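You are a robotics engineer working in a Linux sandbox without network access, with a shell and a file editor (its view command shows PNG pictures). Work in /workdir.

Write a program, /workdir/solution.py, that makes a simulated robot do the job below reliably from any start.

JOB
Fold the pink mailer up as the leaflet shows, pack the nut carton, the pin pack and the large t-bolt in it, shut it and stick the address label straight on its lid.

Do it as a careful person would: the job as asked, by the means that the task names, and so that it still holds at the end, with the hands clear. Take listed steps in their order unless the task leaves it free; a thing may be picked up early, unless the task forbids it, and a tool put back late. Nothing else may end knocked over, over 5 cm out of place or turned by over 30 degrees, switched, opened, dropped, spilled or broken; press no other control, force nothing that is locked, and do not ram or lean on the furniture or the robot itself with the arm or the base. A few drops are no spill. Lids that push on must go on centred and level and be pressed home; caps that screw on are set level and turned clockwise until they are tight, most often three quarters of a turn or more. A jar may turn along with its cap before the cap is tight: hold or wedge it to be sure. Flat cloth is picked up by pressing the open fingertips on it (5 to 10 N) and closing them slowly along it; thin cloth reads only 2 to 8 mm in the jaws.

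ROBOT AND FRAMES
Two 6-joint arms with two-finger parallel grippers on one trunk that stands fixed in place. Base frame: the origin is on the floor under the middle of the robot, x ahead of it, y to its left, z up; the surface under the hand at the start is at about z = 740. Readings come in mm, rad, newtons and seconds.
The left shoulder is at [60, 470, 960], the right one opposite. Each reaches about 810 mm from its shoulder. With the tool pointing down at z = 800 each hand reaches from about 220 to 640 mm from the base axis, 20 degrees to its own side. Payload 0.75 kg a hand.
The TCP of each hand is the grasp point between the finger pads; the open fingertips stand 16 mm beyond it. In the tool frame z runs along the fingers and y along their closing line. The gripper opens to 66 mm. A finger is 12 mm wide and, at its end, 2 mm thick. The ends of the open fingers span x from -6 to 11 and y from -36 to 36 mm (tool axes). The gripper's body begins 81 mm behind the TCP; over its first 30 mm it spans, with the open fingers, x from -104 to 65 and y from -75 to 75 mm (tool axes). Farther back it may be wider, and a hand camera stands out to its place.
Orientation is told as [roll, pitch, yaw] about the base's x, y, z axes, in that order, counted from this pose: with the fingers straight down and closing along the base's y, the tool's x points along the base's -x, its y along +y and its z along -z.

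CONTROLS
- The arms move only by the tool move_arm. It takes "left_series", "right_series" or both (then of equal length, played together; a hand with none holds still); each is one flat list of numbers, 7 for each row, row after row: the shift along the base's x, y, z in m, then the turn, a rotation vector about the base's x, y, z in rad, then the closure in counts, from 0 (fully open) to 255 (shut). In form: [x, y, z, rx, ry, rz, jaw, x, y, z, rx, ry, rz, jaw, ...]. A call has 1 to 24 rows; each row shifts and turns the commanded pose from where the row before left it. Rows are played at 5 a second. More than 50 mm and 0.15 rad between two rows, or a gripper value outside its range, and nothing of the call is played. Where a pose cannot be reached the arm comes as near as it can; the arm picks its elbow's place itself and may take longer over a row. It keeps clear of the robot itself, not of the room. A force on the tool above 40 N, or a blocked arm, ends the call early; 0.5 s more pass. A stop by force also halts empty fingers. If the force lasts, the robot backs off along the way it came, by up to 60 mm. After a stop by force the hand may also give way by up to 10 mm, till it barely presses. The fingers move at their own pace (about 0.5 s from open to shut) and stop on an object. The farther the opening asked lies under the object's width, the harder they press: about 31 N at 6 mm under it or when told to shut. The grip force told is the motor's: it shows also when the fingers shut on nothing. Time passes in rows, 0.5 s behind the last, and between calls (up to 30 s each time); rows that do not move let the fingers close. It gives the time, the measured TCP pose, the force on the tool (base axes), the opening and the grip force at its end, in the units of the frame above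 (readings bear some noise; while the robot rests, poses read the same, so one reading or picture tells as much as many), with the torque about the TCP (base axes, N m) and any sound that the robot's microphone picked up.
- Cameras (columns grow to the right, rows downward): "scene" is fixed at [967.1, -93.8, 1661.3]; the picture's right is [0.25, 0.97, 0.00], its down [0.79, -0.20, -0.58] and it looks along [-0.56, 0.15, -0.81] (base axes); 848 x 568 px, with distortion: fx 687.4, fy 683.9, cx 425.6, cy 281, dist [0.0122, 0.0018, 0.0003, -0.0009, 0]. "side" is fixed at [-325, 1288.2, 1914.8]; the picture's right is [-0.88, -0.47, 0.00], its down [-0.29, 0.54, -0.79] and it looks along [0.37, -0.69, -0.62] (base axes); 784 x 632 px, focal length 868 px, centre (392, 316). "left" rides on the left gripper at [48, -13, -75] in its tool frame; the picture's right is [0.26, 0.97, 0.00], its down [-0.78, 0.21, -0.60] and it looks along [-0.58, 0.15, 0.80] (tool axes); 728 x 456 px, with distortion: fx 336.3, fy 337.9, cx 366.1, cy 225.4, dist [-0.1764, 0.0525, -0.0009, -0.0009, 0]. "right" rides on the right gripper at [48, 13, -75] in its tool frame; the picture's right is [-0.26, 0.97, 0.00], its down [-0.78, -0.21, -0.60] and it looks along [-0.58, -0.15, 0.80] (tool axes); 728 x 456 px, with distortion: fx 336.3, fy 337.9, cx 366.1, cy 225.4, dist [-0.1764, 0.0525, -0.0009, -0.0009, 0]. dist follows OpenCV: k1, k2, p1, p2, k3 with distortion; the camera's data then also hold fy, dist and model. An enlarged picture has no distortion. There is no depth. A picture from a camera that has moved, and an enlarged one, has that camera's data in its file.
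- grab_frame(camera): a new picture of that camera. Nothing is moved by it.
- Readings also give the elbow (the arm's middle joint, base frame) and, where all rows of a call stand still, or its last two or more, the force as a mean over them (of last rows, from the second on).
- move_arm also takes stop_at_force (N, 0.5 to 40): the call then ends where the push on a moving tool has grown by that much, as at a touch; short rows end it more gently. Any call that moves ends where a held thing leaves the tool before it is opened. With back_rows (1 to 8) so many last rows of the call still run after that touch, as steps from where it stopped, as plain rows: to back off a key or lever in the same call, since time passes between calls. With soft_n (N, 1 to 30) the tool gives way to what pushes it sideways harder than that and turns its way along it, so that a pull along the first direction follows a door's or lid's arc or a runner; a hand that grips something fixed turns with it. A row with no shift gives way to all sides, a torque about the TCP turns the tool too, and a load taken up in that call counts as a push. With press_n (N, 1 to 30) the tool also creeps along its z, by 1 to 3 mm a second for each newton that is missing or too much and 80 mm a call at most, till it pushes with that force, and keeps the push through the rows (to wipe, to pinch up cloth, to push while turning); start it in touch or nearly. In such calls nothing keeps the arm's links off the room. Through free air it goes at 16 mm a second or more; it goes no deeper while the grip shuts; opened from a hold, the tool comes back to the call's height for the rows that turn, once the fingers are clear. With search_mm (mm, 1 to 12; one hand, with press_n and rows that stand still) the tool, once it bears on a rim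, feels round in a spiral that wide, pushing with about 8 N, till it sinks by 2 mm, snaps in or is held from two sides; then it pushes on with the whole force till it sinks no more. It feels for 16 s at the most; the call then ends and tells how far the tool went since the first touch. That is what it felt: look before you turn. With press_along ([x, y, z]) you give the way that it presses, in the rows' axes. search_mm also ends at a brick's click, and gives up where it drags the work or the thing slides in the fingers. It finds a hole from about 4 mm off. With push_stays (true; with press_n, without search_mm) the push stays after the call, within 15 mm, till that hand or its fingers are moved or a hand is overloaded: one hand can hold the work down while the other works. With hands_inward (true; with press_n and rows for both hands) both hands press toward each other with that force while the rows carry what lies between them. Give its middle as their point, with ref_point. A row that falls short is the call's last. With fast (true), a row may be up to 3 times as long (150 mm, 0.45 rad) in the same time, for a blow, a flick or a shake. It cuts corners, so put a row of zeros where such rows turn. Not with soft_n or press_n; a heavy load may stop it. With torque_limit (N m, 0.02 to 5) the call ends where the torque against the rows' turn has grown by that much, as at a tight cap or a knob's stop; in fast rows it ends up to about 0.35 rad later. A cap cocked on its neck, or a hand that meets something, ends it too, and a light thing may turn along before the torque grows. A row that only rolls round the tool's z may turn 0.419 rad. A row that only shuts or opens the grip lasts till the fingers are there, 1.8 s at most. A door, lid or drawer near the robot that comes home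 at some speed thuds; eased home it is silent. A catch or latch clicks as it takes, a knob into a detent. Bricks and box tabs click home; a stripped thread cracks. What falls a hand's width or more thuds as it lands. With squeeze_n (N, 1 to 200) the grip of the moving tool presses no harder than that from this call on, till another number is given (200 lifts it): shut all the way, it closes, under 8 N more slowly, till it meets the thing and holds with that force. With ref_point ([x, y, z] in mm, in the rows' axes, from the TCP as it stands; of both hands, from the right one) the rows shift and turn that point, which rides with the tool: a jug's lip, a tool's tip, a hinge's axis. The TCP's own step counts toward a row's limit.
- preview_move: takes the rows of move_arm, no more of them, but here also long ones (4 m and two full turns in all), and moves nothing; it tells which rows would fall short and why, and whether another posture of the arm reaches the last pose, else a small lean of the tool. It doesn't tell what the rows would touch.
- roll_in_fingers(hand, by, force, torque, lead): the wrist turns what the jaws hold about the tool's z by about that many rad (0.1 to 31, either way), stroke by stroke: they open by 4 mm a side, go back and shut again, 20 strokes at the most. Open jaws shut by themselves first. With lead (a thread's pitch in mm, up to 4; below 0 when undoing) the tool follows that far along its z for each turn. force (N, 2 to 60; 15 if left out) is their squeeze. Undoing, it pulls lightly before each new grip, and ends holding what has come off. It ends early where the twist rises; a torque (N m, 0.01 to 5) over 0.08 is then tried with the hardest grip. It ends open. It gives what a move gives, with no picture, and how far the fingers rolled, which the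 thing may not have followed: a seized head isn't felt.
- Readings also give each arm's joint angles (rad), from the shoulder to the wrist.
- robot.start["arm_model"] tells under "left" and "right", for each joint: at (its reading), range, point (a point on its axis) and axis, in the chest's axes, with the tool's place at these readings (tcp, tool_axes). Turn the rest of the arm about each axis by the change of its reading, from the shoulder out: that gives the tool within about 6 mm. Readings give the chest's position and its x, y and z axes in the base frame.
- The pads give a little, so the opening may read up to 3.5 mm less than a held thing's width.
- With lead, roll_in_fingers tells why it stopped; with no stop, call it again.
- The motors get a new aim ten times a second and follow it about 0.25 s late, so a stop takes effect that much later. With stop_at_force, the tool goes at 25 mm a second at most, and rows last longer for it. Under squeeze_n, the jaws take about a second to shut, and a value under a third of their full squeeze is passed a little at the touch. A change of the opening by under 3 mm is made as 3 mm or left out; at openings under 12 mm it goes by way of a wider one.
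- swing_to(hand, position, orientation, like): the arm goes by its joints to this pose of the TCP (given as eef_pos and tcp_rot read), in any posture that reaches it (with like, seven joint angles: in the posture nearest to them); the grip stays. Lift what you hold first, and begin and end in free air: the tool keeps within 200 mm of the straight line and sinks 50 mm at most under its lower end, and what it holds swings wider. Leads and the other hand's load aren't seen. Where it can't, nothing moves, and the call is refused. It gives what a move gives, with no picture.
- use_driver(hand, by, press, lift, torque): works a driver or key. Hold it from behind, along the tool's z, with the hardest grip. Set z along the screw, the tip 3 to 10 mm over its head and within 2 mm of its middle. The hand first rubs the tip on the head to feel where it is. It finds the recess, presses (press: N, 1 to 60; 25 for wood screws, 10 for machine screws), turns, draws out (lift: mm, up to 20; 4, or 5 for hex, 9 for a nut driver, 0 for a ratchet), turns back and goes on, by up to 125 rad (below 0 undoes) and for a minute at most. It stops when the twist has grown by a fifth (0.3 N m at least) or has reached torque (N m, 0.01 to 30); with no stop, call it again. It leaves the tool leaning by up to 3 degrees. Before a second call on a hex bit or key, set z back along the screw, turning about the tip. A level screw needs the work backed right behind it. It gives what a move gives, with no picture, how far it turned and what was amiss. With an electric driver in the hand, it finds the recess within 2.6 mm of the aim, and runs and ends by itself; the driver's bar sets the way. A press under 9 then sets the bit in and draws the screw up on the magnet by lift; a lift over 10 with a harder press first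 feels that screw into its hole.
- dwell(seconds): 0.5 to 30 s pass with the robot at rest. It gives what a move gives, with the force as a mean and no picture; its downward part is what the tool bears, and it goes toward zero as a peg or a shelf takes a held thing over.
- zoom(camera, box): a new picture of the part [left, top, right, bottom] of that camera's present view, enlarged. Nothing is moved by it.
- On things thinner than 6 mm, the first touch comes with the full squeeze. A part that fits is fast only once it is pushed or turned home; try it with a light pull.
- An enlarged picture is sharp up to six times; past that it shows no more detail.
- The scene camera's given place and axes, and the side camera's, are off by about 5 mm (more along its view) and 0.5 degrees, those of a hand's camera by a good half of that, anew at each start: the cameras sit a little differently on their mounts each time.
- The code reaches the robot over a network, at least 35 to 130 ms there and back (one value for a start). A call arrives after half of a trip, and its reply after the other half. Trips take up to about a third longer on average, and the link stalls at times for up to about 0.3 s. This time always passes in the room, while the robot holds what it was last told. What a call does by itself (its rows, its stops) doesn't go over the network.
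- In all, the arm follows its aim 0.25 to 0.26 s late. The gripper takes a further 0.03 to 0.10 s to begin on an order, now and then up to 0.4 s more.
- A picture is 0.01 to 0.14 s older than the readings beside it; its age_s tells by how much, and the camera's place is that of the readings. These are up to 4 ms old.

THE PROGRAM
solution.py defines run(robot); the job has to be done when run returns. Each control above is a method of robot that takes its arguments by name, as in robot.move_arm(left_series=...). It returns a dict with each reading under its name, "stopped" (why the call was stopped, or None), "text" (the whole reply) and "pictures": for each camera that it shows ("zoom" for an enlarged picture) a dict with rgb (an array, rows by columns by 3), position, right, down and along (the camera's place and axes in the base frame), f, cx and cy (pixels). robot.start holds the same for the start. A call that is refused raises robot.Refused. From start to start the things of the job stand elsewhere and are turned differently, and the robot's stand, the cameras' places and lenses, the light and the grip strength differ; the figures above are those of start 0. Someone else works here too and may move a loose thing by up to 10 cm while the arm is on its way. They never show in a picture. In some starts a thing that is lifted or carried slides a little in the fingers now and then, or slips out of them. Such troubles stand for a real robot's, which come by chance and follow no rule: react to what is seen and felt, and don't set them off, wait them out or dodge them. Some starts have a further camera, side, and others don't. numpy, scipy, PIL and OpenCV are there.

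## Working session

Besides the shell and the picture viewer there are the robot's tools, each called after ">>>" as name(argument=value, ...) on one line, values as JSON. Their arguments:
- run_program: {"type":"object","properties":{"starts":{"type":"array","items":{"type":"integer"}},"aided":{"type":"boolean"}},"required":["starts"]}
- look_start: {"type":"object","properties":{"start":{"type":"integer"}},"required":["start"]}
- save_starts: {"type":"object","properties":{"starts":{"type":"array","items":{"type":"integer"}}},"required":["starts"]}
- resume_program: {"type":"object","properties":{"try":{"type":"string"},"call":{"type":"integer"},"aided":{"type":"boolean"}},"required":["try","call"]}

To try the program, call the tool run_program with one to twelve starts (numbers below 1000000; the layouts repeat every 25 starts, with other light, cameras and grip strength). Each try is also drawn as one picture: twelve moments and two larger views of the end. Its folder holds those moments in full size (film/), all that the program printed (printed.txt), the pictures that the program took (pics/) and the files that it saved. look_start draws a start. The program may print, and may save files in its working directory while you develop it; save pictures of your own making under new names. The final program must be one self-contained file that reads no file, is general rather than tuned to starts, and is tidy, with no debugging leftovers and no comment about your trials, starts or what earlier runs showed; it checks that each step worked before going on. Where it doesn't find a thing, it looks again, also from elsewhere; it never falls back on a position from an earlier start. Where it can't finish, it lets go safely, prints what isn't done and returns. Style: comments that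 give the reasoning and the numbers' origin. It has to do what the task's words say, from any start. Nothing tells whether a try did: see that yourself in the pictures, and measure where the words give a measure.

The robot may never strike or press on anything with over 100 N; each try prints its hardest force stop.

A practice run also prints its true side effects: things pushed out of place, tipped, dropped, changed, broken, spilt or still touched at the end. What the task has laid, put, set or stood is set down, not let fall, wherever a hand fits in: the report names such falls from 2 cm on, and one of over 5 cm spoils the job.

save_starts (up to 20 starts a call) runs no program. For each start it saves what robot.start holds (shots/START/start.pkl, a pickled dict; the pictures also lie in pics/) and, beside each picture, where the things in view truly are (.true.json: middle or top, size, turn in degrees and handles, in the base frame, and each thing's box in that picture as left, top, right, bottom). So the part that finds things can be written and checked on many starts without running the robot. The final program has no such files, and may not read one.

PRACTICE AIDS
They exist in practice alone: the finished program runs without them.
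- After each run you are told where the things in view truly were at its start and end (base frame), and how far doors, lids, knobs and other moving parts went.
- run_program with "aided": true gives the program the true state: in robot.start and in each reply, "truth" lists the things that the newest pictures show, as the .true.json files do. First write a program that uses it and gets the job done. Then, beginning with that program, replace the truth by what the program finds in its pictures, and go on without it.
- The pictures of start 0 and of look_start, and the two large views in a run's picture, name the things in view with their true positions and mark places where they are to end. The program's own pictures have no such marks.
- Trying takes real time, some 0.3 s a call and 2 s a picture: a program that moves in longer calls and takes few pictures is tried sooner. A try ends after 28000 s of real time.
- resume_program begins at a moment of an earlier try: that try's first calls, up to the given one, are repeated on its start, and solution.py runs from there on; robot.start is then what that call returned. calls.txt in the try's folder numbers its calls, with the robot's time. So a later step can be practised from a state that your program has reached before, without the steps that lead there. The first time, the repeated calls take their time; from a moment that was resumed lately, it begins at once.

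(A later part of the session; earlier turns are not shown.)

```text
truly, at the end (base frame, mm): pink mailer middle [359.0, -187.0, 741.0], turned -68.0 degrees; nut carton middle [444.0, 263.0, 760.0], turned 30.0 degrees; pink mailer inside top [363.0, -185.0, 742.0], turned -68.0 degrees; pin pack middle [385.0, 225.0, 761.0], turned 30.0 degrees; large t-bolt middle [505.0, 298.0, 760.0], turned 30.0 degrees; address label middle [446.0, -447.0, 815.0], turned -65.0 degrees; pink mailer left inner wall middle [294.0, -22.0, 741.0], turned to 0.0 degrees (shut 90.0, open 0.0); pink mailer left wall top middle [305.0, -51.0, 741.0], turned to 0.0 degrees (shut 90.0, open 0.0); label feeder middle [485.0, -429.0, 777.0], turned -65.0 degrees; pink mailer right front ear middle [323.0, -316.0, 741.0], turned to -0.0 degrees (shut 90.0, open 0.0); pink mailer left back ear middle [395.0, -58.0, 741.0], turned to 0.0 degrees (shut 90.0, open 0.0); pink mailer left outer wall middle [317.0, -80.0, 741.0], turned to -0.0 degrees (shut 90.0, open 0.0); pink mailer right inner wall middle [424.0, -351.0, 741.0], turned to 0.0 degrees (shut 90.0, open 0.0); pink mailer right wall top middle [413.0, -323.0, 741.0], turned to 0.0 degrees (shut 90.0, open 0.0); pink mailer right outer wall middle [402.0, -294.0, 741.0], turned to -0.0 degrees (shut 90.0, open 0.0); pink mailer left lid wing middle [476.0, -34.0, 741.0], turned to 0.0 degrees (shut 90.0, open 0.0)
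truly, parts that move: pink mailer front wall turns from 90 (shut) to 0 (open) degrees: 0 at the start, 0 to 0 on the way, 0 at the end; pink mailer right outer wall turns from 90 (shut) to 0 (open) degrees: -0 at the start, -0 to -0 on the way, -0 at the end; pink mailer right front ear turns from 90 (shut) to 0 (open) degrees: -0 at the start, -0 to -0 on the way, -0 at the end; pink mailer back wall turns from 90 (shut) to 0 (open) degrees: -0 at the start, -0 to -0 on the way, -0 at the end; pink mailer left inner wall turns from 90 (shut) to 0 (open) degrees: 0 at the start, 0 to 0 on the way, 0 at the end; pink mailer right wall top turns from 90 (shut) to 0 (open) degrees: 0 at the start, 0 to 0 on the way, 0 at the end; pink mailer right back ear turns from 90 (shut) to 0 (open) degrees: 0 at the start, 0 to 0 on the way, 0 at the end; pink mailer right inner wall turns from 90 (shut) to 0 (open) degrees: 0 at the start, 0 to 0 on the way, 0 at the end
rough [ 349.  -186.9  740. ] 20.136481756710385 0.9458785747036321
calibrated 14 [3.6 2.9 3.1 2.2 1.4 2.5 1.6 2.7 1.4 2.8 4.2 3.7 1.7 5.4] [ 353.3 -189.9  740. ] 21.528011343484543
[-0.1  0.2 -0.4  0.6  1.9 -1.6] [ 1.4 -1.6  1.6] [0.1 1.3 1.1] [ 0.2  0.  -0. ]
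[ 1.  -0.2  0.4 -3.4  0.5 -1.3] [-2.1  2.1 -0.8] [-3.7  0.3  5. ] [-0.1  0.1 -0. ]
true [ 359. -187.  740.] 22.0 t 59.4
== call 35
left (400, 300) True [ 357.1  320.8 1106.6]
left (650, 50) True [ 484.   167.6 1033.9]
right (380, -420) True [ 333.7 -427.6 1096.9]
right (650, -200) True [ 511.2 -261.9 1060.3]
last call 49

start 12: the program ran to its end; ended at 83 s after 49 calls; force stops 0; side effects: none; picture: runs/050_start12/film.png
truly, at the start (base frame, mm): pink mailer middle [284.0, -31.0, 741.0], turned -103.0 degrees; nut carton middle [331.0, 397.0, 760.0], turned 88.0 degrees; pink mailer inside top [288.0, -32.0, 742.0], turned -103.0 degrees; pin pack middle [333.0, 327.0, 761.0], turned 88.0 degrees; large t-bolt middle [334.0, 467.0, 760.0], turned 88.0 degrees; address label middle [255.0, -354.0, 815.0], turned -63.0 degrees; sample board middle [331.0, 397.0, 749.0], turned 88.0 degrees; pink mailer front wall middle [204.0, -13.0, 741.0], turned to 0.0 degrees (shut 90.0, open 0.0); pink mailer back wall middle [365.0, -50.0, 741.0], turned to -0.0 degrees (shut 90.0, open 0.0); pink mailer left outer wall middle [310.0, 81.0, 741.0], turned to -0.0 degrees (shut 90.0, open 0.0); pink mailer left front ear middle [230.0, 91.0, 741.0], turned to -0.0 degrees (shut 90.0, open 0.0); pink mailer left back ear middle [387.0, 55.0, 741.0], turned to 0.0 degrees (shut 90.0, open 0.0); pink mailer left wall top middle [317.0, 111.0, 741.0], turned to 0.0 degrees (shut 90.0, open 0.0); pink mailer right outer wall middle [259.0, -143.0, 741.0], turned to -0.0 degrees (shut 90.0, open 0.0); pink mailer right front ear middle [182.0, -117.0, 741.0], turned to -0.0 degrees (shut 90.0, open 0.0); pink mailer right back ear middle [339.0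, -153.0, 741.0], turned to 0.0 degrees (shut 90.0, open 0.0)
truly, at the end (base frame, mm): pink mailer middle [284.0, -31.0, 741.0], turned -103.0 degrees; nut carton middle [331.0, 397.0, 760.0], turned 88.0 degrees; pink mailer inside top [288.0, -32.0, 742.0], turned -103.0 degrees; pin pack middle [333.0, 327.0, 761.0], turned 88.0 degrees; large t-bolt middle [334.0, 467.0, 760.0], turned 88.0 degrees; address label middle [255.0, -354.0, 815.0], turned -63.0 degrees; label feeder middle [294.0, -335.0, 777.0], turned -63.0 degrees; pink mailer left inner wall middle [324.0, 141.0, 741.0], turned to 0.0 degrees (shut 90.0, open 0.0); pink mailer right inner wall middle [245.0, -204.0, 741.0], turned to 0.0 degrees (shut 90.0, open 0.0); pink mailer left wall top middle [317.0, 111.0, 741.0], turned to 0.0 degrees (shut 90.0, open 0.0); pink mailer right wall top middle [252.0, -174.0, 741.0], turned to 0.0 degrees (shut 90.0, open 0.0); pink mailer left front ear middle [230.0, 91.0, 741.0], turned to -0.0 degrees (shut 90.0, open 0.0); pink mailer left outer wall middle [310.0, 81.0, 741.0], turned to -0.0 degrees (shut 90.0, open 0.0); pink mailer right outer wall middle [259.0, -143.0, 741.0], turned to -0.0 degrees (shut 90.0, open 0.0); pink mailer right back ear middle [339.0, -153.0, 741.0], turned to 0.0 degrees (shut 90.0, open 0.0); pink mailer right lid wing middle [423.0, -165.0, 741.0], turned to 0.0 degrees (shut 90.0, open 0.0)
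truly, parts that move: pink mailer front wall turns from 90 (shut) to 0 (open) degrees: 0 at the start, 0 to 0 on the way, 0 at the end; pink mailer back wall turns from 90 (shut) to 0 (open) degrees: -0 at the start, -0 to -0 on the way, -0 at the end; pink mailer left outer wall turns from 90 (shut) to 0 (open) degrees: -0 at the start, -0 to -0 on the way, -0 at the end; pink mailer left front ear turns from 90 (shut) to 0 (open) degrees: -0 at the start, -0 to -0 on the way, -0 at the end; pink mailer left back ear turns from 90 (shut) to 0 (open) degrees: 0 at the start, 0 to 0 on the way, 0 at the end; pink mailer left wall top turns from 90 (shut) to 0 (open) degrees: 0 at the start, 0 to 0 on the way, 0 at the end; pink mailer right outer wall turns from 90 (shut) to 0 (open) degrees: -0 at the start, -0 to -0 on the way, -0 at the end; pink mailer right front ear turns from 90 (shut) to 0 (open) degrees: -0 at the start, -0 to -0 on the way, -0 at the end
rough [275.6 -28.  740. ] -13.60711797013992 0.8276651229658388
calibrated 14 [2.4 2.2 2.9 2.6 3.5 1.1 3.3 1.8 4.7 2.9 2.1 5.7 2.8 2.3] [290.2 -29.3 740. ] -12.514742973957297
[-0.6 -0.1  0.6  0.1 -0.8  2.7] [0.2 0.4 2.3] [-0.8  2.2  2.3] [-0.1 -0.4 -0. ]
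[ 0.6 -0.1  0.1  0.6 -3.4  1.8] [-2.4 -0.2 -1.3] [ 1.6  2.2 -1.3] [ 0.1  0.1 -0. ]
true [284. -31. 740.] -13.0 t 55.5
== call 35
left (400, 300) True [ 358.6  318.4 1099.2]
left (650, 50) True [ 486.1  167.9 1031.7]
right (380, -420) True [ 331.7 -426.5 1098. ]
right (650, -200) True [ 510.9 -262.6 1059.8]
last call 49

start 13: the program ran to its end; ended at 84 s after 49 calls; force stops 0; side effects: none; picture: runs/050_start13/film.png
truly, at the start (base frame, mm): pink mailer middle [262.0, -201.0, 741.0], turned -101.0 degrees; nut carton middle [395.0, 197.0, 760.0], turned 138.0 degrees; pink mailer inside top [266.0, -202.0, 742.0], turned -101.0 degrees; pin pack middle [450.0, 153.0, 761.0], turned 138.0 degrees; large t-bolt middle [343.0, 243.0, 760.0], turned 138.0 degrees; address label middle [323.0, -430.0, 815.0], turned -122.0 degrees; pink mailer right lid wing middle [404.0, -330.0, 741.0], turned to 0.0 degrees (shut 90.0, open 0.0); label feeder middle [360.0, -453.0, 777.0], turned -122.0 degrees; pink mailer lid middle [422.0, -233.0, 741.0], turned to -0.0 degrees (shut 90.0, open 0.0); pink mailer right back ear middle [320.0, -321.0, 741.0], turned to 0.0 degrees (shut 90.0, open 0.0); pink mailer tuck flap middle [499.0, -248.0, 741.0], turned to -0.0 degrees (shut 90.0, open 0.0); pink mailer back wall middle [343.0, -217.0, 741.0], turned to -0.0 degrees (shut 90.0, open 0.0); pink mailer right outer wall middle [239.0, -314.0, 741.0], turned to -0.0 degrees (shut 90.0, open 0.0); pink mailer right wall top middle [233.0, -344.0, 741.0], turned to 0.0 degrees (shut 90.0, open 0.0); pink mailer right inner wall middle [227.0, -374.0, 741.0], turned to 0.0 degrees (shut 90.0, open 0.0); pink mailer left lid wing middle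 [443.0, -136.0, 741.0], turned to 0.0 degrees (shut 90.0, open 0.0)
truly, at the end (base frame, mm): pink mailer middle [262.0, -201.0, 741.0], turned -101.0 degrees; nut carton middle [395.0, 197.0, 760.0], turned 138.0 degrees; pink mailer inside top [266.0, -202.0, 742.0], turned -101.0 degrees; pin pack middle [450.0, 153.0, 761.0], turned 138.0 degrees; large t-bolt middle [343.0, 243.0, 760.0], turned 138.0 degrees; address label middle [323.0, -430.0, 815.0], turned -122.0 degrees; label feeder middle [360.0, -453.0, 777.0], turned -122.0 degrees; pink mailer left inner wall middle [297.0, -27.0, 741.0], turned to 0.0 degrees (shut 90.0, open 0.0); pink mailer left wall top middle [291.0, -57.0, 741.0], turned to 0.0 degrees (shut 90.0, open 0.0); pink mailer right inner wall middle [227.0, -374.0, 741.0], turned to 0.0 degrees (shut 90.0, open 0.0); pink mailer right wall top middle [233.0, -344.0, 741.0], turned to 0.0 degrees (shut 90.0, open 0.0); pink mailer left outer wall middle [284.0, -88.0, 741.0], turned to -0.0 degrees (shut 90.0, open 0.0); pink mailer right back ear middle [320.0, -321.0, 741.0], turned to 0.0 degrees (shut 90.0, open 0.0); pink mailer right outer wall middle [239.0, -314.0, 741.0], turned to -0.0 degrees (shut 90.0, open 0.0); pink mailer left front ear middle [203.0, -80.0, 741.0], turned to -0.0 degrees (shut 90.0, open 0.0); pink mailer right lid wing middle [404.0, -330.0, 741.0], turned to 0.0 degrees (shut 90.0, open 0.0)
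truly, parts that move: pink mailer right lid wing turns from 90 (shut) to 0 (open) degrees: 0 at the start, 0 to 0 on the way, 0 at the end; pink mailer lid turns from 90 (shut) to 0 (open) degrees: -0 at the start, -0 to -0 on the way, -0 at the end; pink mailer right back ear turns from 90 (shut) to 0 (open) degrees: 0 at the start, 0 to 0 on the way, 0 at the end; pink mailer tuck flap turns from 90 (shut) to 0 (open) degrees: -0 at the start, -0 to -0 on the way, -0 at the end; pink mailer back wall turns from 90 (shut) to 0 (open) degrees: -0 at the start, -0 to -0 on the way, -0 at the end; pink mailer right outer wall turns from 90 (shut) to 0 (open) degrees: -0 at the start, -0 to -0 on the way, -0 at the end; pink mailer right wall top turns from 90 (shut) to 0 (open) degrees: 0 at the start, 0 to 0 on the way, 0 at the end; pink mailer right inner wall turns from 90 (shut) to 0 (open) degrees: 0 at the start, 0 to 0 on the way, 0 at the end
rough [ 260.5 -206.2  740. ] -11.411682326760374 0.8256877481132899
calibrated 14 [5.7 2.6 5.8 3.8 6.8 6.1 6.  2.8 3.1 7.9 8.2 5.9 4.2 3.8] [ 267.  -200.7  740. ] -11.20324024308235
[-0.4  0.3 -0.1 -0.4  0.5 -0.5] [ 0.7 -1.6  1. ] [ 2.6 -0.3 -5.5] [ 0.1 -0.1  0. ]
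[-0.2  0.1  0.4  0.2 -2.2 -1.7] [-1.7  0.7  3.1] [-0.3  0.1 -0. ] [-0.1 -0.3 -0. ]
true [ 262. -201.  740.] -11.0 t 61.0
== call 35
left (400, 300) True [ 357.5  321.6 1107.1]
left (650, 50) True [ 482.4  166.5 1033.5]
right (380, -420) True [ 332.4 -427.3 1096.3]
right (650, -200) True [ 512.7 -263.7 1059.9]
last call 49

start 14: the program ran to its end; ended at 78 s after 49 calls; force stops 0; side effects: none; picture: runs/050_start14/film.png
truly, at the start (base frame, mm): pink mailer middle [426.0, -172.0, 741.0], turned -96.0 degrees; nut carton middle [490.0, 168.0, 760.0], turned -94.0 degrees; pink mailer inside top [430.0, -172.0, 742.0], turned -96.0 degrees; pin pack middle [491.0, 238.0, 761.0], turned -94.0 degrees; large t-bolt middle [485.0, 98.0, 760.0], turned -94.0 degrees; address label middle [495.0, -450.0, 815.0], turned -112.0 degrees; pink mailer front wall middle [344.0, -163.0, 741.0], turned to 0.0 degrees (shut 90.0, open 0.0); pink mailer right front ear middle [335.0, -270.0, 741.0], turned to -0.0 degrees (shut 90.0, open 0.0); pink mailer left front ear middle [357.0, -57.0, 741.0], turned to -0.0 degrees (shut 90.0, open 0.0); pink mailer right outer wall middle [414.0, -286.0, 741.0], turned to -0.0 degrees (shut 90.0, open 0.0); pink mailer left outer wall middle [438.0, -57.0, 741.0], turned to -0.0 degrees (shut 90.0, open 0.0); pink mailer right wall top middle [411.0, -317.0, 741.0], turned to 0.0 degrees (shut 90.0, open 0.0); pink mailer left wall top middle [441.0, -26.0, 741.0], turned to 0.0 degrees (shut 90.0, open 0.0); pink mailer back wall middle [508.0, -180.0, 741.0], turned to -0.0 degrees (shut 90.0, open 0.0); pink mailer right inner wall middle [408.0, -348.0, 741.0], turned to 0.0 degrees (shut 90.0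, open 0.0); pink mailer left inner wall middle [444.0, 4.0, 741.0], turned to 0.0 degrees (shut 90.0, open 0.0)
truly, at the end (base frame, mm): pink mailer middle [426.0, -172.0, 741.0], turned -96.0 degrees; nut carton middle [490.0, 168.0, 760.0], turned -94.0 degrees; pink mailer inside top [430.0, -172.0, 742.0], turned -96.0 degrees; pin pack middle [491.0, 238.0, 761.0], turned -94.0 degrees; large t-bolt middle [485.0, 98.0, 760.0], turned -94.0 degrees; address label middle [495.0, -450.0, 815.0], turned -112.0 degrees; pink mailer left inner wall middle [444.0, 4.0, 741.0], turned to 0.0 degrees (shut 90.0, open 0.0); pink mailer right inner wall middle [408.0, -348.0, 741.0], turned to 0.0 degrees (shut 90.0, open 0.0); pink mailer left wall top middle [441.0, -26.0, 741.0], turned to 0.0 degrees (shut 90.0, open 0.0); pink mailer left front ear middle [357.0, -57.0, 741.0], turned to -0.0 degrees (shut 90.0, open 0.0); pink mailer right wall top middle [411.0, -317.0, 741.0], turned to 0.0 degrees (shut 90.0, open 0.0); pink mailer left outer wall middle [438.0, -57.0, 741.0], turned to -0.0 degrees (shut 90.0, open 0.0); sample board middle [490.0, 168.0, 749.0], turned -94.0 degrees; pink mailer right outer wall middle [414.0, -286.0, 741.0], turned to -0.0 degrees (shut 90.0, open 0.0); label feeder middle [535.0, -466.0, 777.0], turned -112.0 degrees; pink mailer right front ear middle [335.0, -270.0, 741.0], turned to -0.0 degrees (shut 90.0, open 0.0)
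truly, parts that move: pink mailer front wall turns from 90 (shut) to 0 (open) degrees: 0 at the start, 0 to 0 on the way, 0 at the end; pink mailer right front ear turns from 90 (shut) to 0 (open) degrees: -0 at the start, -0 to -0 on the way, -0 at the end; pink mailer left front ear turns from 90 (shut) to 0 (open) degrees: -0 at the start, -0 to -0 on the way, -0 at the end; pink mailer right outer wall turns from 90 (shut) to 0 (open) degrees: -0 at the start, -0 to -0 on the way, -0 at the end; pink mailer left outer wall turns from 90 (shut) to 0 (open) degrees: -0 at the start, -0 to -0 on the way, -0 at the end; pink mailer right wall top turns from 90 (shut) to 0 (open) degrees: 0 at the start, 0 to 0 on the way, 0 at the end; pink mailer left wall top turns from 90 (shut) to 0 (open) degrees: 0 at the start, 0 to 0 on the way, 0 at the end; pink mailer back wall turns from 90 (shut) to 0 (open) degrees: -0 at the start, -0 to -0 on the way, -0 at the end
rough [ 418.9 -171.1  740. ] -6.792828220851175 0.920617896123422
calibrated 14 [2.6 7.5 1.8 2.3 5.3 2.8 1.8 3.  2.4 2.5 0.7 2.7 1.4 2.4] [ 421.3 -171.9  740. ] -6.044226424451623
[ 0.9  0.1  0.7 -2.5 -0.1  1.8] [-1.2 -1.   2.8] [0.7 0.4 0.2] [-0.3  0.  -0. ]
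[-0.5 -0.4  0.5  0.7  1.4  3.4] [ 0.8  1.1 -0.6] [-2.2  2.   0.8] [-0.1 -0.3 -0. ]
true [ 426. -172.  740.] -6.000000000000001 t 57.7
== call 35
left (400, 300) True [ 354.2  319.8 1107.7]
left (650, 50) True [ 482.9  167.4 1033.2]
right (380, -420) True [ 332.8 -428.2 1101.4]
right (650, -200) True [ 512.6 -260.2 1063. ]
last call 49

start 18: the program ran to its end; ended at 88 s after 49 calls; force stops 0; side effects: none; picture: runs/050_start18/film.png
truly, at the start (base frame, mm): pink mailer middle [300.0, -208.0, 741.0], turned -98.0 degrees; nut carton middle [313.0, 134.0, 760.0], turned -168.0 degrees; pink mailer inside top [304.0, -209.0, 742.0], turned -98.0 degrees; pin pack middle [381.0, 153.0, 761.0], turned -168.0 degrees; large t-bolt middle [245.0, 119.0, 760.0], turned -168.0 degrees; address label middle [334.0, -487.0, 815.0], turned -111.0 degrees; pink mailer right lid wing middle [449.0, -331.0, 741.0], turned to 0.0 degrees (shut 90.0, open 0.0); pink mailer right back ear middle [364.0, -326.0, 741.0], turned to 0.0 degrees (shut 90.0, open 0.0); pink mailer lid middle [462.0, -232.0, 741.0], turned to -0.0 degrees (shut 90.0, open 0.0); sample board middle [313.0, 134.0, 749.0], turned -168.0 degrees; pink mailer back wall middle [382.0, -220.0, 741.0], turned to -0.0 degrees (shut 90.0, open 0.0); pink mailer left inner wall middle [326.0, -33.0, 741.0], turned to 0.0 degrees (shut 90.0, open 0.0); pink mailer tuck flap middle [540.0, -244.0, 741.0], turned to -0.0 degrees (shut 90.0, open 0.0); pink mailer left wall top middle [322.0, -64.0, 741.0], turned to 0.0 degrees (shut 90.0, open 0.0); pink mailer right outer wall middle [283.0, -322.0, 741.0], turned to -0.0 degrees (shut 90.0, open 0.0); label feeder middle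 [374.0, -502.0, 777.0], turned -111.0 degrees
truly, at the end (base frame, mm): pink mailer middle [300.0, -208.0, 741.0], turned -98.0 degrees; nut carton middle [313.0, 134.0, 760.0], turned -168.0 degrees; pink mailer inside top [304.0, -209.0, 742.0], turned -98.0 degrees; pin pack middle [381.0, 153.0, 761.0], turned -168.0 degrees; large t-bolt middle [245.0, 119.0, 760.0], turned -168.0 degrees; address label middle [334.0, -487.0, 815.0], turned -111.0 degrees; label feeder middle [374.0, -502.0, 777.0], turned -111.0 degrees; pink mailer left inner wall middle [326.0, -33.0, 741.0], turned to 0.0 degrees (shut 90.0, open 0.0); pink mailer right inner wall middle [274.0, -383.0, 741.0], turned to 0.0 degrees (shut 90.0, open 0.0); sample board middle [313.0, 134.0, 749.0], turned -168.0 degrees; pink mailer left wall top middle [322.0, -64.0, 741.0], turned to 0.0 degrees (shut 90.0, open 0.0); pink mailer right wall top middle [279.0, -353.0, 741.0], turned to 0.0 degrees (shut 90.0, open 0.0); pink mailer left outer wall middle [317.0, -94.0, 741.0], turned to -0.0 degrees (shut 90.0, open 0.0); pink mailer left front ear middle [236.0, -91.0, 741.0], turned to -0.0 degrees (shut 90.0, open 0.0); pink mailer right outer wall middle [283.0, -322.0, 741.0], turned to -0.0 degrees (shut 90.0, open 0.0); pink mailer right back ear middle [364.0, -326.0, 741.0], turned to 0.0 degrees (shut 90.0, open 0.0)
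truly, parts that move: pink mailer right lid wing turns from 90 (shut) to 0 (open) degrees: 0 at the start, 0 to 0 on the way, 0 at the end; pink mailer right back ear turns from 90 (shut) to 0 (open) degrees: 0 at the start, 0 to 0 on the way, 0 at the end; pink mailer lid turns from 90 (shut) to 0 (open) degrees: -0 at the start, -0 to -0 on the way, -0 at the end; pink mailer back wall turns from 90 (shut) to 0 (open) degrees: -0 at the start, -0 to -0 on the way, -0 at the end; pink mailer left inner wall turns from 90 (shut) to 0 (open) degrees: 0 at the start, 0 to 0 on the way, 0 at the end; pink mailer tuck flap turns from 90 (shut) to 0 (open) degrees: -0 at the start, -0 to -0 on the way, -0 at the end; pink mailer left wall top turns from 90 (shut) to 0 (open) degrees: 0 at the start, 0 to 0 on the way, 0 at the end; pink mailer right outer wall turns from 90 (shut) to 0 (open) degrees: -0 at the start, -0 to -0 on the way, -0 at the end
rough [ 310.1 -203.   740. ] -8.335850743534666 0.9135827904917454
calibrated 14 [2.2 2.5 3.5 3.3 5.7 3.9 2.7 3.2 2.8 2.9 4.8 5.2 4.3 4.1] [ 300.  -215.5  740. ] -9.41901383540466
[-0.1  0.2 -0.3  2.4 -2.  -0.7] [ 0.6 -1.6  1.9] [-2.4 -1.5 -0.4] [ 0.1 -0.1  0. ]
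[ 0.6  0.3 -0.3 -5.7  1.9 -3.1] [ 1.   3.6 -0.4] [ 1.1 -0.2  4.4] [ 0.2  0.3 -0. ]
true [ 300. -208.  740.] -8.0 t 62.7
== call 35
left (400, 300) True [ 356.2  319.1 1105.8]
left (650, 50) True [ 485.1  170.1 1036.4]
right (380, -420) True [ 334.4 -427.8 1096.3]
right (650, -200) True [ 510.1 -262.9 1058.3]
last call 49

start 20: the program ran to its end; ended at 80 s after 49 calls; force stops 0; side effects: none; picture: runs/050_start20/film.png
truly, at the start (base frame, mm): pink mailer middle [248.0, -30.0, 741.0], turned -123.0 degrees; nut carton middle [280.0, 325.0, 760.0], turned -121.0 degrees; pink mailer inside top [252.0, -32.0, 742.0], turned -123.0 degrees; pin pack middle [312.0, 387.0, 761.0], turned -121.0 degrees; large t-bolt middle [244.0, 265.0, 760.0], turned -121.0 degrees; address label middle [326.0, -346.0, 815.0], turned -112.0 degrees; sample board middle [280.0, 325.0, 749.0], turned -121.0 degrees; pink mailer back wall middle [318.0, -76.0, 741.0], turned to -0.0 degrees (shut 90.0, open 0.0); pink mailer left outer wall middle [311.0, 66.0, 741.0], turned to -0.0 degrees (shut 90.0, open 0.0); pink mailer left back ear middle [375.0, 15.0, 741.0], turned to 0.0 degrees (shut 90.0, open 0.0); pink mailer front wall middle [180.0, 15.0, 741.0], turned to 0.0 degrees (shut 90.0, open 0.0); pink mailer left wall top middle [329.0, 92.0, 741.0], turned to 0.0 degrees (shut 90.0, open 0.0); pink mailer left front ear middle [239.0, 103.0, 741.0], turned to -0.0 degrees (shut 90.0, open 0.0); pink mailer right outer wall middle [186.0, -127.0, 741.0], turned to -0.0 degrees (shut 90.0, open 0.0); pink mailer lid middle [386.0, -120.0, 741.0], turned to -0.0 degrees (shut 90.0, open 0.0); pink mailer right back ear middle [258.0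, -164.0, 741.0], turned to 0.0 degrees (shut 90.0, open 0.0)
truly, at the end (base frame, mm): pink mailer middle [248.0, -30.0, 741.0], turned -123.0 degrees; nut carton middle [280.0, 325.0, 760.0], turned -121.0 degrees; pink mailer inside top [252.0, -32.0, 742.0], turned -123.0 degrees; pin pack middle [312.0, 387.0, 761.0], turned -121.0 degrees; large t-bolt middle [244.0, 265.0, 760.0], turned -121.0 degrees; address label middle [326.0, -346.0, 815.0], turned -112.0 degrees; label feeder middle [366.0, -361.0, 777.0], turned -112.0 degrees; pink mailer right lid wing middle [333.0, -204.0, 741.0], turned to 0.0 degrees (shut 90.0, open 0.0); pink mailer left inner wall middle [345.0, 118.0, 741.0], turned to 0.0 degrees (shut 90.0, open 0.0); sample board middle [280.0, 325.0, 749.0], turned -121.0 degrees; pink mailer left front ear middle [239.0, 103.0, 741.0], turned to -0.0 degrees (shut 90.0, open 0.0); pink mailer right back ear middle [258.0, -164.0, 741.0], turned to 0.0 degrees (shut 90.0, open 0.0); pink mailer left wall top middle [329.0, 92.0, 741.0], turned to 0.0 degrees (shut 90.0, open 0.0); pink mailer left outer wall middle [311.0, 66.0, 741.0], turned to -0.0 degrees (shut 90.0, open 0.0); pink mailer right inner wall middle [152.0, -179.0, 741.0], turned to 0.0 degrees (shut 90.0, open 0.0); pink mailer right wall top middle [168.0, -153.0, 741.0], turned to 0.0 degrees (shut 90.0, open 0.0)
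truly, parts that move: pink mailer back wall turns from 90 (shut) to 0 (open) degrees: -0 at the start, -0 to -0 on the way, -0 at the end; pink mailer left outer wall turns from 90 (shut) to 0 (open) degrees: -0 at the start, -0 to -0 on the way, -0 at the end; pink mailer left back ear turns from 90 (shut) to 0 (open) degrees: 0 at the start, 0 to 0 on the way, 0 at the end; pink mailer front wall turns from 90 (shut) to 0 (open) degrees: 0 at the start, 0 to 0 on the way, 0 at the end; pink mailer left wall top turns from 90 (shut) to 0 (open) degrees: 0 at the start, 0 to 0 on the way, 0 at the end; pink mailer left front ear turns from 90 (shut) to 0 (open) degrees: -0 at the start, -0 to -0 on the way, -0 at the end; pink mailer right outer wall turns from 90 (shut) to 0 (open) degrees: -0 at the start, -0 to -0 on the way, -0 at the end; pink mailer lid turns from 90 (shut) to 0 (open) degrees: -0 at the start, -0 to -0 on the way, -0 at the end
rough [245.9 -40.8 740. ] -33.94446594792182 0.8600227408931986
calibrated 14 [4.2 3.4 2.  5.  2.1 2.3 1.5 2.4 3.3 4.1 1.3 2.2 1.4 2.8] [252.  -29.3 740. ] -32.71280115631974
[-0.1 -0.5  0.6 -1.  -0.5  1. ] [-0.3 -1.1  1.4] [ 4.4  2.4 -3.5] [ 0.3 -0.2 -0. ]
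[ 0.2  0.1  0.   0.7 -1.7  1.5] [-0.7 -0.7  0.8] [-3.   0.9  3.3] [ 0.2 -0.1 -0. ]
true [248. -30. 740.] -33.0 t 54.4
== call 35
left (400, 300) True [ 357.8  320.4 1098.1]
left (650, 50) True [ 485.8  168.  1031.3]
right (380, -420) True [ 333.2 -424.6 1097.9]
right (650, -200) True [ 512.6 -261.5 1057.5]
last call 49

start 22: the program ran to its end; ended at 82 s after 49 calls; force stops 0; side effects: none; picture: runs/050_start22/film.png
truly, at the start (base frame, mm): pink mailer middle [351.0, -74.0, 741.0], turned -138.0 degrees; nut carton middle [360.0, 272.0, 760.0], turned -175.0 degrees; pink mailer inside top [353.0, -77.0, 742.0], turned -138.0 degrees; pin pack middle [429.0, 282.0, 761.0], turned -175.0 degrees; large t-bolt middle [290.0, 265.0, 760.0], turned -175.0 degrees; address label middle [324.0, -391.0, 815.0], turned -122.0 degrees; sample board middle [360.0, 272.0, 749.0], turned -175.0 degrees; pink mailer left front ear middle [376.0, 58.0, 741.0], turned to -0.0 degrees (shut 90.0, open 0.0); pink mailer left inner wall middle [483.0, 45.0, 741.0], turned to 0.0 degrees (shut 90.0, open 0.0); pink mailer left wall top middle [460.0, 24.0, 741.0], turned to 0.0 degrees (shut 90.0, open 0.0); pink mailer left outer wall middle [436.0, 3.0, 741.0], turned to -0.0 degrees (shut 90.0, open 0.0); pink mailer right outer wall middle [265.0, -150.0, 741.0], turned to -0.0 degrees (shut 90.0, open 0.0); pink mailer right front ear middle [217.0, -85.0, 741.0], turned to -0.0 degrees (shut 90.0, open 0.0); pink mailer right wall top middle [242.0, -171.0, 741.0], turned to 0.0 degrees (shut 90.0, open 0.0); pink mailer front wall middle [296.0, -13.0, 741.0], turned to 0.0 degrees (shut 90.0, open 0.0); pink mailer right inner wall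 middle [219.0, -192.0, 741.0], turned to 0.0 degrees (shut 90.0, open 0.0)
truly, at the end (base frame, mm): pink mailer middle [351.0, -74.0, 741.0], turned -138.0 degrees; nut carton middle [360.0, 272.0, 760.0], turned -175.0 degrees; pink mailer inside top [353.0, -77.0, 742.0], turned -138.0 degrees; pin pack middle [429.0, 282.0, 761.0], turned -175.0 degrees; large t-bolt middle [290.0, 265.0, 760.0], turned -175.0 degrees; address label middle [324.0, -391.0, 815.0], turned -122.0 degrees; label feeder middle [360.0, -414.0, 777.0], turned -122.0 degrees; pink mailer right lid wing middle [387.0, -263.0, 741.0], turned to 0.0 degrees (shut 90.0, open 0.0); sample board middle [360.0, 272.0, 749.0], turned -175.0 degrees; pink mailer right back ear middle [325.0, -205.0, 741.0], turned to 0.0 degrees (shut 90.0, open 0.0); pink mailer left front ear middle [376.0, 58.0, 741.0], turned to -0.0 degrees (shut 90.0, open 0.0); pink mailer right inner wall middle [219.0, -192.0, 741.0], turned to 0.0 degrees (shut 90.0, open 0.0); pink mailer right wall top middle [242.0, -171.0, 741.0], turned to 0.0 degrees (shut 90.0, open 0.0); pink mailer right outer wall middle [265.0, -150.0, 741.0], turned to -0.0 degrees (shut 90.0, open 0.0); pink mailer front wall middle [296.0, -13.0, 741.0], turned to 0.0 degrees (shut 90.0, open 0.0); pink mailer lid middle [460.0, -196.0, 741.0], turned to 0.0 degrees (shut 90.0, open 0.0)
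truly, parts that move: pink mailer left front ear turns from 90 (shut) to 0 (open) degrees: -0 at the start, -0 to -0 on the way, -0 at the end; pink mailer left inner wall turns from 90 (shut) to 0 (open) degrees: 0 at the start, 0 to 0 on the way, 0 at the end; pink mailer left wall top turns from 90 (shut) to 0 (open) degrees: 0 at the start, 0 to 0 on the way, 0 at the end; pink mailer left outer wall turns from 90 (shut) to 0 (open) degrees: -0 at the start, -0 to -0 on the way, -0 at the end; pink mailer right outer wall turns from 90 (shut) to 0 (open) degrees: -0 at the start, -0 to -0 on the way, -0 at the end; pink mailer right front ear turns from 90 (shut) to 0 (open) degrees: -0 at the start, -0 to -0 on the way, -0 at the end; pink mailer right wall top turns from 90 (shut) to 0 (open) degrees: 0 at the start, 0 to 0 on the way, 0 at the end; pink mailer front wall turns from 90 (shut) to 0 (open) degrees: 0 at the start, 0 to 0 on the way, 0 at the end
rough [349.4 -62.8 740. ] -47.70804333843786 0.9838848905335074
calibrated 14 [1.7 2.4 1.4 4.7 4.2 1.5 2.1 4.6 6.  5.7 4.2 3.8 4.1 4.9] [351.7 -78.2 740. ] -48.71318495368482
[-0.4 -0.1 -0.2  3.5 -1.5  2.4] [-0.7  2.4  0.5] [ 0.7  0.  -0. ] [ 0.1  0.3 -0. ]
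[-0.3  0.7 -0.4 -1.8  1.7  1.1] [ 0.3 -0.1  1. ] [-2.6  0.1  3.8] [ 0.3 -0.1  0. ]
true [351. -74. 740.] -48.00000000000001 t 58.6
== call 35
left (400, 300) True [ 358.4  319.6 1101.1]
left (650, 50) True [ 484.3  167.9 1036.4]
right (380, -420) True [ 333.8 -425.4 1101.4]
right (650, -200) True [ 512.3 -263.4 1058.5]
last call 49

start 23: the program ran to its end; ended at 81 s after 49 calls; force stops 0; side effects: none; picture: runs/050_start23/film.png
truly, at the start (base frame, mm): pink mailer middle [338.0, 102.0, 741.0], turned -71.0 degrees; nut carton middle [362.0, 415.0, 760.0], turned 111.0 degrees; pink mailer inside top [342.0, 103.0, 742.0], turned -71.0 degrees; pin pack middle [390.0, 351.0, 761.0], turned 111.0 degrees; large t-bolt middle [336.0, 480.0, 760.0], turned 111.0 degrees; address label middle [320.0, -327.0, 815.0], turned -80.0 degrees; pink mailer right front ear middle [297.0, -26.0, 741.0], turned to -0.0 degrees (shut 90.0, open 0.0); pink mailer front wall middle [261.0, 75.0, 741.0], turned to 0.0 degrees (shut 90.0, open 0.0); pink mailer right outer wall middle [376.0, -6.0, 741.0], turned to -0.0 degrees (shut 90.0, open 0.0); pink mailer right wall top middle [387.0, -36.0, 741.0], turned to 0.0 degrees (shut 90.0, open 0.0); pink mailer right inner wall middle [397.0, -65.0, 741.0], turned to 0.0 degrees (shut 90.0, open 0.0); sample board middle [362.0, 415.0, 749.0], turned 111.0 degrees; pink mailer left front ear middle [227.0, 176.0, 741.0], turned to -0.0 degrees (shut 90.0, open 0.0); pink mailer right back ear middle [450.0, 28.0, 741.0], turned to 0.0 degrees (shut 90.0, open 0.0); pink mailer back wall middle [416.0, 129.0, 741.0], turned to -0.0 degrees (shut 90.0, open 0.0); pink mailer left outer wall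 middle [300.0, 211.0, 741.0], turned to -0.0 degrees (shut 90.0, open 0.0)
truly, at the end (base frame, mm): pink mailer middle [338.0, 102.0, 741.0], turned -71.0 degrees; nut carton middle [362.0, 415.0, 760.0], turned 111.0 degrees; pink mailer inside top [342.0, 103.0, 742.0], turned -71.0 degrees; pin pack middle [390.0, 351.0, 761.0], turned 111.0 degrees; large t-bolt middle [336.0, 480.0, 760.0], turned 111.0 degrees; address label middle [320.0, -327.0, 815.0], turned -80.0 degrees; pink mailer left inner wall middle [280.0, 269.0, 741.0], turned to 0.0 degrees (shut 90.0, open 0.0); sample board middle [362.0, 415.0, 749.0], turned 111.0 degrees; pink mailer left wall top middle [290.0, 240.0, 741.0], turned to 0.0 degrees (shut 90.0, open 0.0); pink mailer right front ear middle [297.0, -26.0, 741.0], turned to -0.0 degrees (shut 90.0, open 0.0); pink mailer right inner wall middle [397.0, -65.0, 741.0], turned to 0.0 degrees (shut 90.0, open 0.0); pink mailer right wall top middle [387.0, -36.0, 741.0], turned to 0.0 degrees (shut 90.0, open 0.0); pink mailer left outer wall middle [300.0, 211.0, 741.0], turned to -0.0 degrees (shut 90.0, open 0.0); pink mailer left back ear middle [379.0, 230.0, 741.0], turned to 0.0 degrees (shut 90.0, open 0.0); label feeder middle [362.0, -320.0, 777.0], turned -80.0 degrees; pink mailer right outer wall middle [376.0, -6.0, 741.0], turned to -0.0 degrees (shut 90.0, open 0.0)
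truly, parts that move: pink mailer right front ear turns from 90 (shut) to 0 (open) degrees: -0 at the start, -0 to -0 on the way, -0 at the end; pink mailer front wall turns from 90 (shut) to 0 (open) degrees: 0 at the start, 0 to 0 on the way, 0 at the end; pink mailer right outer wall turns from 90 (shut) to 0 (open) degrees: -0 at the start, -0 to -0 on the way, -0 at the end; pink mailer right wall top turns from 90 (shut) to 0 (open) degrees: 0 at the start, 0 to 0 on the way, 0 at the end; pink mailer right inner wall turns from 90 (shut) to 0 (open) degrees: 0 at the start, 0 to 0 on the way, 0 at the end; pink mailer left front ear turns from 90 (shut) to 0 (open) degrees: -0 at the start, -0 to -0 on the way, -0 at the end; pink mailer right back ear turns from 90 (shut) to 0 (open) degrees: 0 at the start, 0 to 0 on the way, 0 at the end; pink mailer back wall turns from 90 (shut) to 0 (open) degrees: -0 at the start, -0 to -0 on the way, -0 at the end
rough [338.   90.1 740. ] 19.024925742229396 0.9027250454007786
calibrated 14 [2.4 3.  4.7 2.  4.1 1.5 2.2 3.5 4.  2.8 4.1 6.4 2.7 2.6] [338.5 102.6 740. ] 19.04774893956949
[-0.   0.1  0.1  0.3 -0.5 -1.4] [-0.2 -0.3  1.1] [ 3.1 -1.9 -2.2] [-0.1 -0.1  0. ]
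[-1.2 -0.4 -0.3  3.7  0.6 -0.5] [ 0.1 -1.6 -1.7] [ 0.8  1.9 -1.4] [-0.2 -0.1 -0. ]
true [338. 102. 740.] 19.0 t 56.8
== call 35
left (400, 300) True [ 358.8  322.3 1095. ]
left (650, 50) True [ 484.2  166.5 1032. ]
right (380, -420) True [ 331.7 -425.5 1106.6]
right (650, -200) True [ 512.1 -263.  1062. ]
last call 49

start 24: the program ran to its end; ended at 82 s after 49 calls; force stops 0; side effects: none; picture: runs/050_start24/film.png
truly, at the start (base frame, mm): pink mailer middle [325.0, -203.0, 741.0], turned -117.0 degrees; nut carton middle [419.0, 157.0, 760.0], turned 174.0 degrees; pink mailer inside top [328.0, -205.0, 742.0], turned -117.0 degrees; pin pack middle [489.0, 153.0, 761.0], turned 174.0 degrees; large t-bolt middle [350.0, 164.0, 760.0], turned 174.0 degrees; address label middle [399.0, -450.0, 815.0], turned -125.0 degrees; pink mailer right back ear middle [349.0, -335.0, 741.0], turned to 0.0 degrees (shut 90.0, open 0.0); pink mailer right lid wing middle [428.0, -365.0, 741.0], turned to 0.0 degrees (shut 90.0, open 0.0); pink mailer back wall middle [399.0, -240.0, 741.0], turned to -0.0 degrees (shut 90.0, open 0.0); pink mailer right outer wall middle [273.0, -306.0, 741.0], turned to -0.0 degrees (shut 90.0, open 0.0); pink mailer lid middle [471.0, -276.0, 741.0], turned to -0.0 degrees (shut 90.0, open 0.0); label feeder middle [434.0, -475.0, 777.0], turned -125.0 degrees; pink mailer right wall top middle [259.0, -334.0, 741.0], turned to 0.0 degrees (shut 90.0, open 0.0); pink mailer right inner wall middle [246.0, -361.0, 741.0], turned to 0.0 degrees (shut 90.0, open 0.0); pink mailer tuck flap middle [541.0, -311.0, 741.0], turned to -0.0 degrees (shut 90.0, open 0.0); pink mailer right front ear middle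 [205.0, -262.0, 741.0], turned to -0.0 degrees (shut 90.0, open 0.0)
truly, at the end (base frame, mm): pink mailer middle [325.0, -203.0, 741.0], turned -117.0 degrees; nut carton middle [419.0, 157.0, 760.0], turned 174.0 degrees; pink mailer inside top [328.0, -205.0, 742.0], turned -117.0 degrees; pin pack middle [489.0, 153.0, 761.0], turned 174.0 degrees; large t-bolt middle [350.0, 164.0, 760.0], turned 174.0 degrees; address label middle [399.0, -450.0, 815.0], turned -125.0 degrees; label feeder middle [434.0, -475.0, 777.0], turned -125.0 degrees; pink mailer right inner wall middle [246.0, -361.0, 741.0], turned to 0.0 degrees (shut 90.0, open 0.0); pink mailer left front ear middle [300.0, -71.0, 741.0], turned to -0.0 degrees (shut 90.0, open 0.0); pink mailer right wall top middle [259.0, -334.0, 741.0], turned to 0.0 degrees (shut 90.0, open 0.0); pink mailer right back ear middle [349.0, -335.0, 741.0], turned to 0.0 degrees (shut 90.0, open 0.0); pink mailer left inner wall middle [404.0, -44.0, 741.0], turned to 0.0 degrees (shut 90.0, open 0.0); pink mailer right outer wall middle [273.0, -306.0, 741.0], turned to -0.0 degrees (shut 90.0, open 0.0); pink mailer left wall top middle [390.0, -72.0, 741.0], turned to 0.0 degrees (shut 90.0, open 0.0); pink mailer left outer wall middle [376.0, -100.0, 741.0], turned to -0.0 degrees (shut 90.0, open 0.0); sample board middle [419.0, 157.0, 749.0], turned 174.0 degrees
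truly, parts that move: pink mailer right back ear turns from 90 (shut) to 0 (open) degrees: 0 at the start, 0 to 0 on the way, 0 at the end; pink mailer right lid wing turns from 90 (shut) to 0 (open) degrees: 0 at the start, 0 to 0 on the way, 0 at the end; pink mailer back wall turns from 90 (shut) to 0 (open) degrees: -0 at the start, -0 to -0 on the way, -0 at the end; pink mailer right outer wall turns from 90 (shut) to 0 (open) degrees: -0 at the start, -0 to -0 on the way, -0 at the end; pink mailer lid turns from 90 (shut) to 0 (open) degrees: -0 at the start, -0 to -0 on the way, -0 at the end; pink mailer right wall top turns from 90 (shut) to 0 (open) degrees: 0 at the start, 0 to 0 on the way, 0 at the end; pink mailer right inner wall turns from 90 (shut) to 0 (open) degrees: 0 at the start, 0 to 0 on the way, 0 at the end; pink mailer tuck flap turns from 90 (shut) to 0 (open) degrees: -0 at the start, -0 to -0 on the way, -0 at the end
rough [ 327.7 -205.9  740. ] -26.47026343933903 0.8788676836342729
calibrated 14 [2.5 4.6 5.7 3.3 3.4 6.3 3.3 3.9 4.8 4.9 4.2 6.1 6.2 2.4] [ 326.8 -201.4  740. ] -25.988510841817597
[-0.8  0.   0.1  0.1  2.4 -0.4] [ 2.3 -1.7 -0.2] [-1.2  2.1  3.2] [-0.  -0.3 -0. ]
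[ 1.7 -0.   0.2 -3.4 -2.1  1.5] [-2.1  1.   1.1] [ 2.7  1.4 -1.8] [ 0.   0.1 -0. ]
true [ 325. -203.  740.] -27.0 t 59.1
== call 35
left (400, 300) True [ 357.4  320.5 1107.9]
left (650, 50) True [ 484.7  168.7 1034. ]
right (380, -420) True [ 332.8 -427.3 1095.3]
right (650, -200) True [ 510.9 -264.1 1061.2]
last call 49

start 19: the program ran to its end; ended at 83 s after 49 calls; force stops 0; side effects: none; picture: runs/050_start19/film.png
truly, at the start (base frame, mm): pink mailer middle [316.0, -175.0, 741.0], turned -88.0 degrees; nut carton middle [370.0, 306.0, 760.0], turned 149.0 degrees; pink mailer inside top [320.0, -175.0, 742.0], turned -88.0 degrees; pin pack middle [432.0, 274.0, 761.0], turned 149.0 degrees; large t-bolt middle [310.0, 342.0, 760.0], turned 149.0 degrees; address label middle [361.0, -422.0, 815.0], turned -125.0 degrees; pink mailer left inner wall middle [310.0, 2.0, 741.0], turned to 0.0 degrees (shut 90.0, open 0.0); pink mailer front wall middle [234.0, -177.0, 741.0], turned to 0.0 degrees (shut 90.0, open 0.0); pink mailer back wall middle [398.0, -172.0, 741.0], turned to -0.0 degrees (shut 90.0, open 0.0); pink mailer left wall top middle [311.0, -28.0, 741.0], turned to 0.0 degrees (shut 90.0, open 0.0); pink mailer left outer wall middle [312.0, -60.0, 741.0], turned to -0.0 degrees (shut 90.0, open 0.0); sample board middle [370.0, 306.0, 749.0], turned 149.0 degrees; pink mailer right outer wall middle [319.0, -290.0, 741.0], turned to -0.0 degrees (shut 90.0, open 0.0); pink mailer left front ear middle [232.0, -70.0, 741.0], turned to -0.0 degrees (shut 90.0, open 0.0); pink mailer left back ear middle [393.0, -65.0, 741.0], turned to 0.0 degrees (shut 90.0, open 0.0); pink mailer right front ear middle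 [238.0, -284.0, 741.0], turned to -0.0 degrees (shut 90.0, open 0.0)
truly, at the end (base frame, mm): pink mailer middle [316.0, -175.0, 741.0], turned -88.0 degrees; nut carton middle [370.0, 306.0, 760.0], turned 149.0 degrees; pink mailer inside top [320.0, -175.0, 742.0], turned -88.0 degrees; pin pack middle [432.0, 274.0, 761.0], turned 149.0 degrees; large t-bolt middle [310.0, 342.0, 760.0], turned 149.0 degrees; address label middle [361.0, -422.0, 815.0], turned -125.0 degrees; label feeder middle [396.0, -446.0, 777.0], turned -125.0 degrees; pink mailer left inner wall middle [310.0, 2.0, 741.0], turned to 0.0 degrees (shut 90.0, open 0.0); pink mailer right inner wall middle [321.0, -352.0, 741.0], turned to 0.0 degrees (shut 90.0, open 0.0); pink mailer left wall top middle [311.0, -28.0, 741.0], turned to 0.0 degrees (shut 90.0, open 0.0); pink mailer right wall top middle [320.0, -321.0, 741.0], turned to 0.0 degrees (shut 90.0, open 0.0); pink mailer left outer wall middle [312.0, -60.0, 741.0], turned to -0.0 degrees (shut 90.0, open 0.0); pink mailer right outer wall middle [319.0, -290.0, 741.0], turned to -0.0 degrees (shut 90.0, open 0.0); pink mailer left front ear middle [232.0, -70.0, 741.0], turned to -0.0 degrees (shut 90.0, open 0.0); pink mailer right front ear middle [238.0, -284.0, 741.0], turned to -0.0 degrees (shut 90.0, open 0.0); pink mailer left back ear middle [393.0, -65.0, 741.0], turned to 0.0 degrees (shut 90.0, open 0.0)
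truly, parts that move: pink mailer left inner wall turns from 90 (shut) to 0 (open) degrees: 0 at the start, 0 to 0 on the way, 0 at the end; pink mailer front wall turns from 90 (shut) to 0 (open) degrees: 0 at the start, 0 to 0 on the way, 0 at the end; pink mailer back wall turns from 90 (shut) to 0 (open) degrees: -0 at the start, -0 to -0 on the way, -0 at the end; pink mailer left wall top turns from 90 (shut) to 0 (open) degrees: 0 at the start, 0 to 0 on the way, 0 at the end; pink mailer left outer wall turns from 90 (shut) to 0 (open) degrees: -0 at the start, -0 to -0 on the way, -0 at the end; pink mailer right outer wall turns from 90 (shut) to 0 (open) degrees: -0 at the start, -0 to -0 on the way, -0 at the end; pink mailer left front ear turns from 90 (shut) to 0 (open) degrees: -0 at the start, -0 to -0 on the way, -0 at the end; pink mailer left back ear turns from 90 (shut) to 0 (open) degrees: 0 at the start, 0 to 0 on the way, 0 at the end
rough [ 316.8 -154.9  740. ] -1.284930440329157 0.9960034213671627
calibrated 14 [2.1 3.8 4.3 2.3 2.8 1.2 1.7 3.3 3.2 3.8 3.7 3.8 1.5 7.1] [ 317.8 -178.   740. ] 1.0868503635191014
[ 0.3  0.   0.   0.8 -2.6  3.4] [-0.5 -0.3  1.7] [-2.   1.1  4.4] [ 0.1 -0.1 -0. ]
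[ 0.5 -0.2  0.5 -3.7  0.   0.5] [0.3 3.6 0.8] [-0.   1.6 -0.2] [ 0.   0.1 -0. ]
true [ 316. -175.  740.] 2.0 t 61.1
== call 35
left (400, 300) True [ 357.7  322.8 1104.6]
left (650, 50) True [ 487.2  168.5 1034.2]
right (380, -420) True [ 333.8 -426.4 1095.7]
right (650, -200) True [ 512.1 -263.8 1064.8]
last call 49
```

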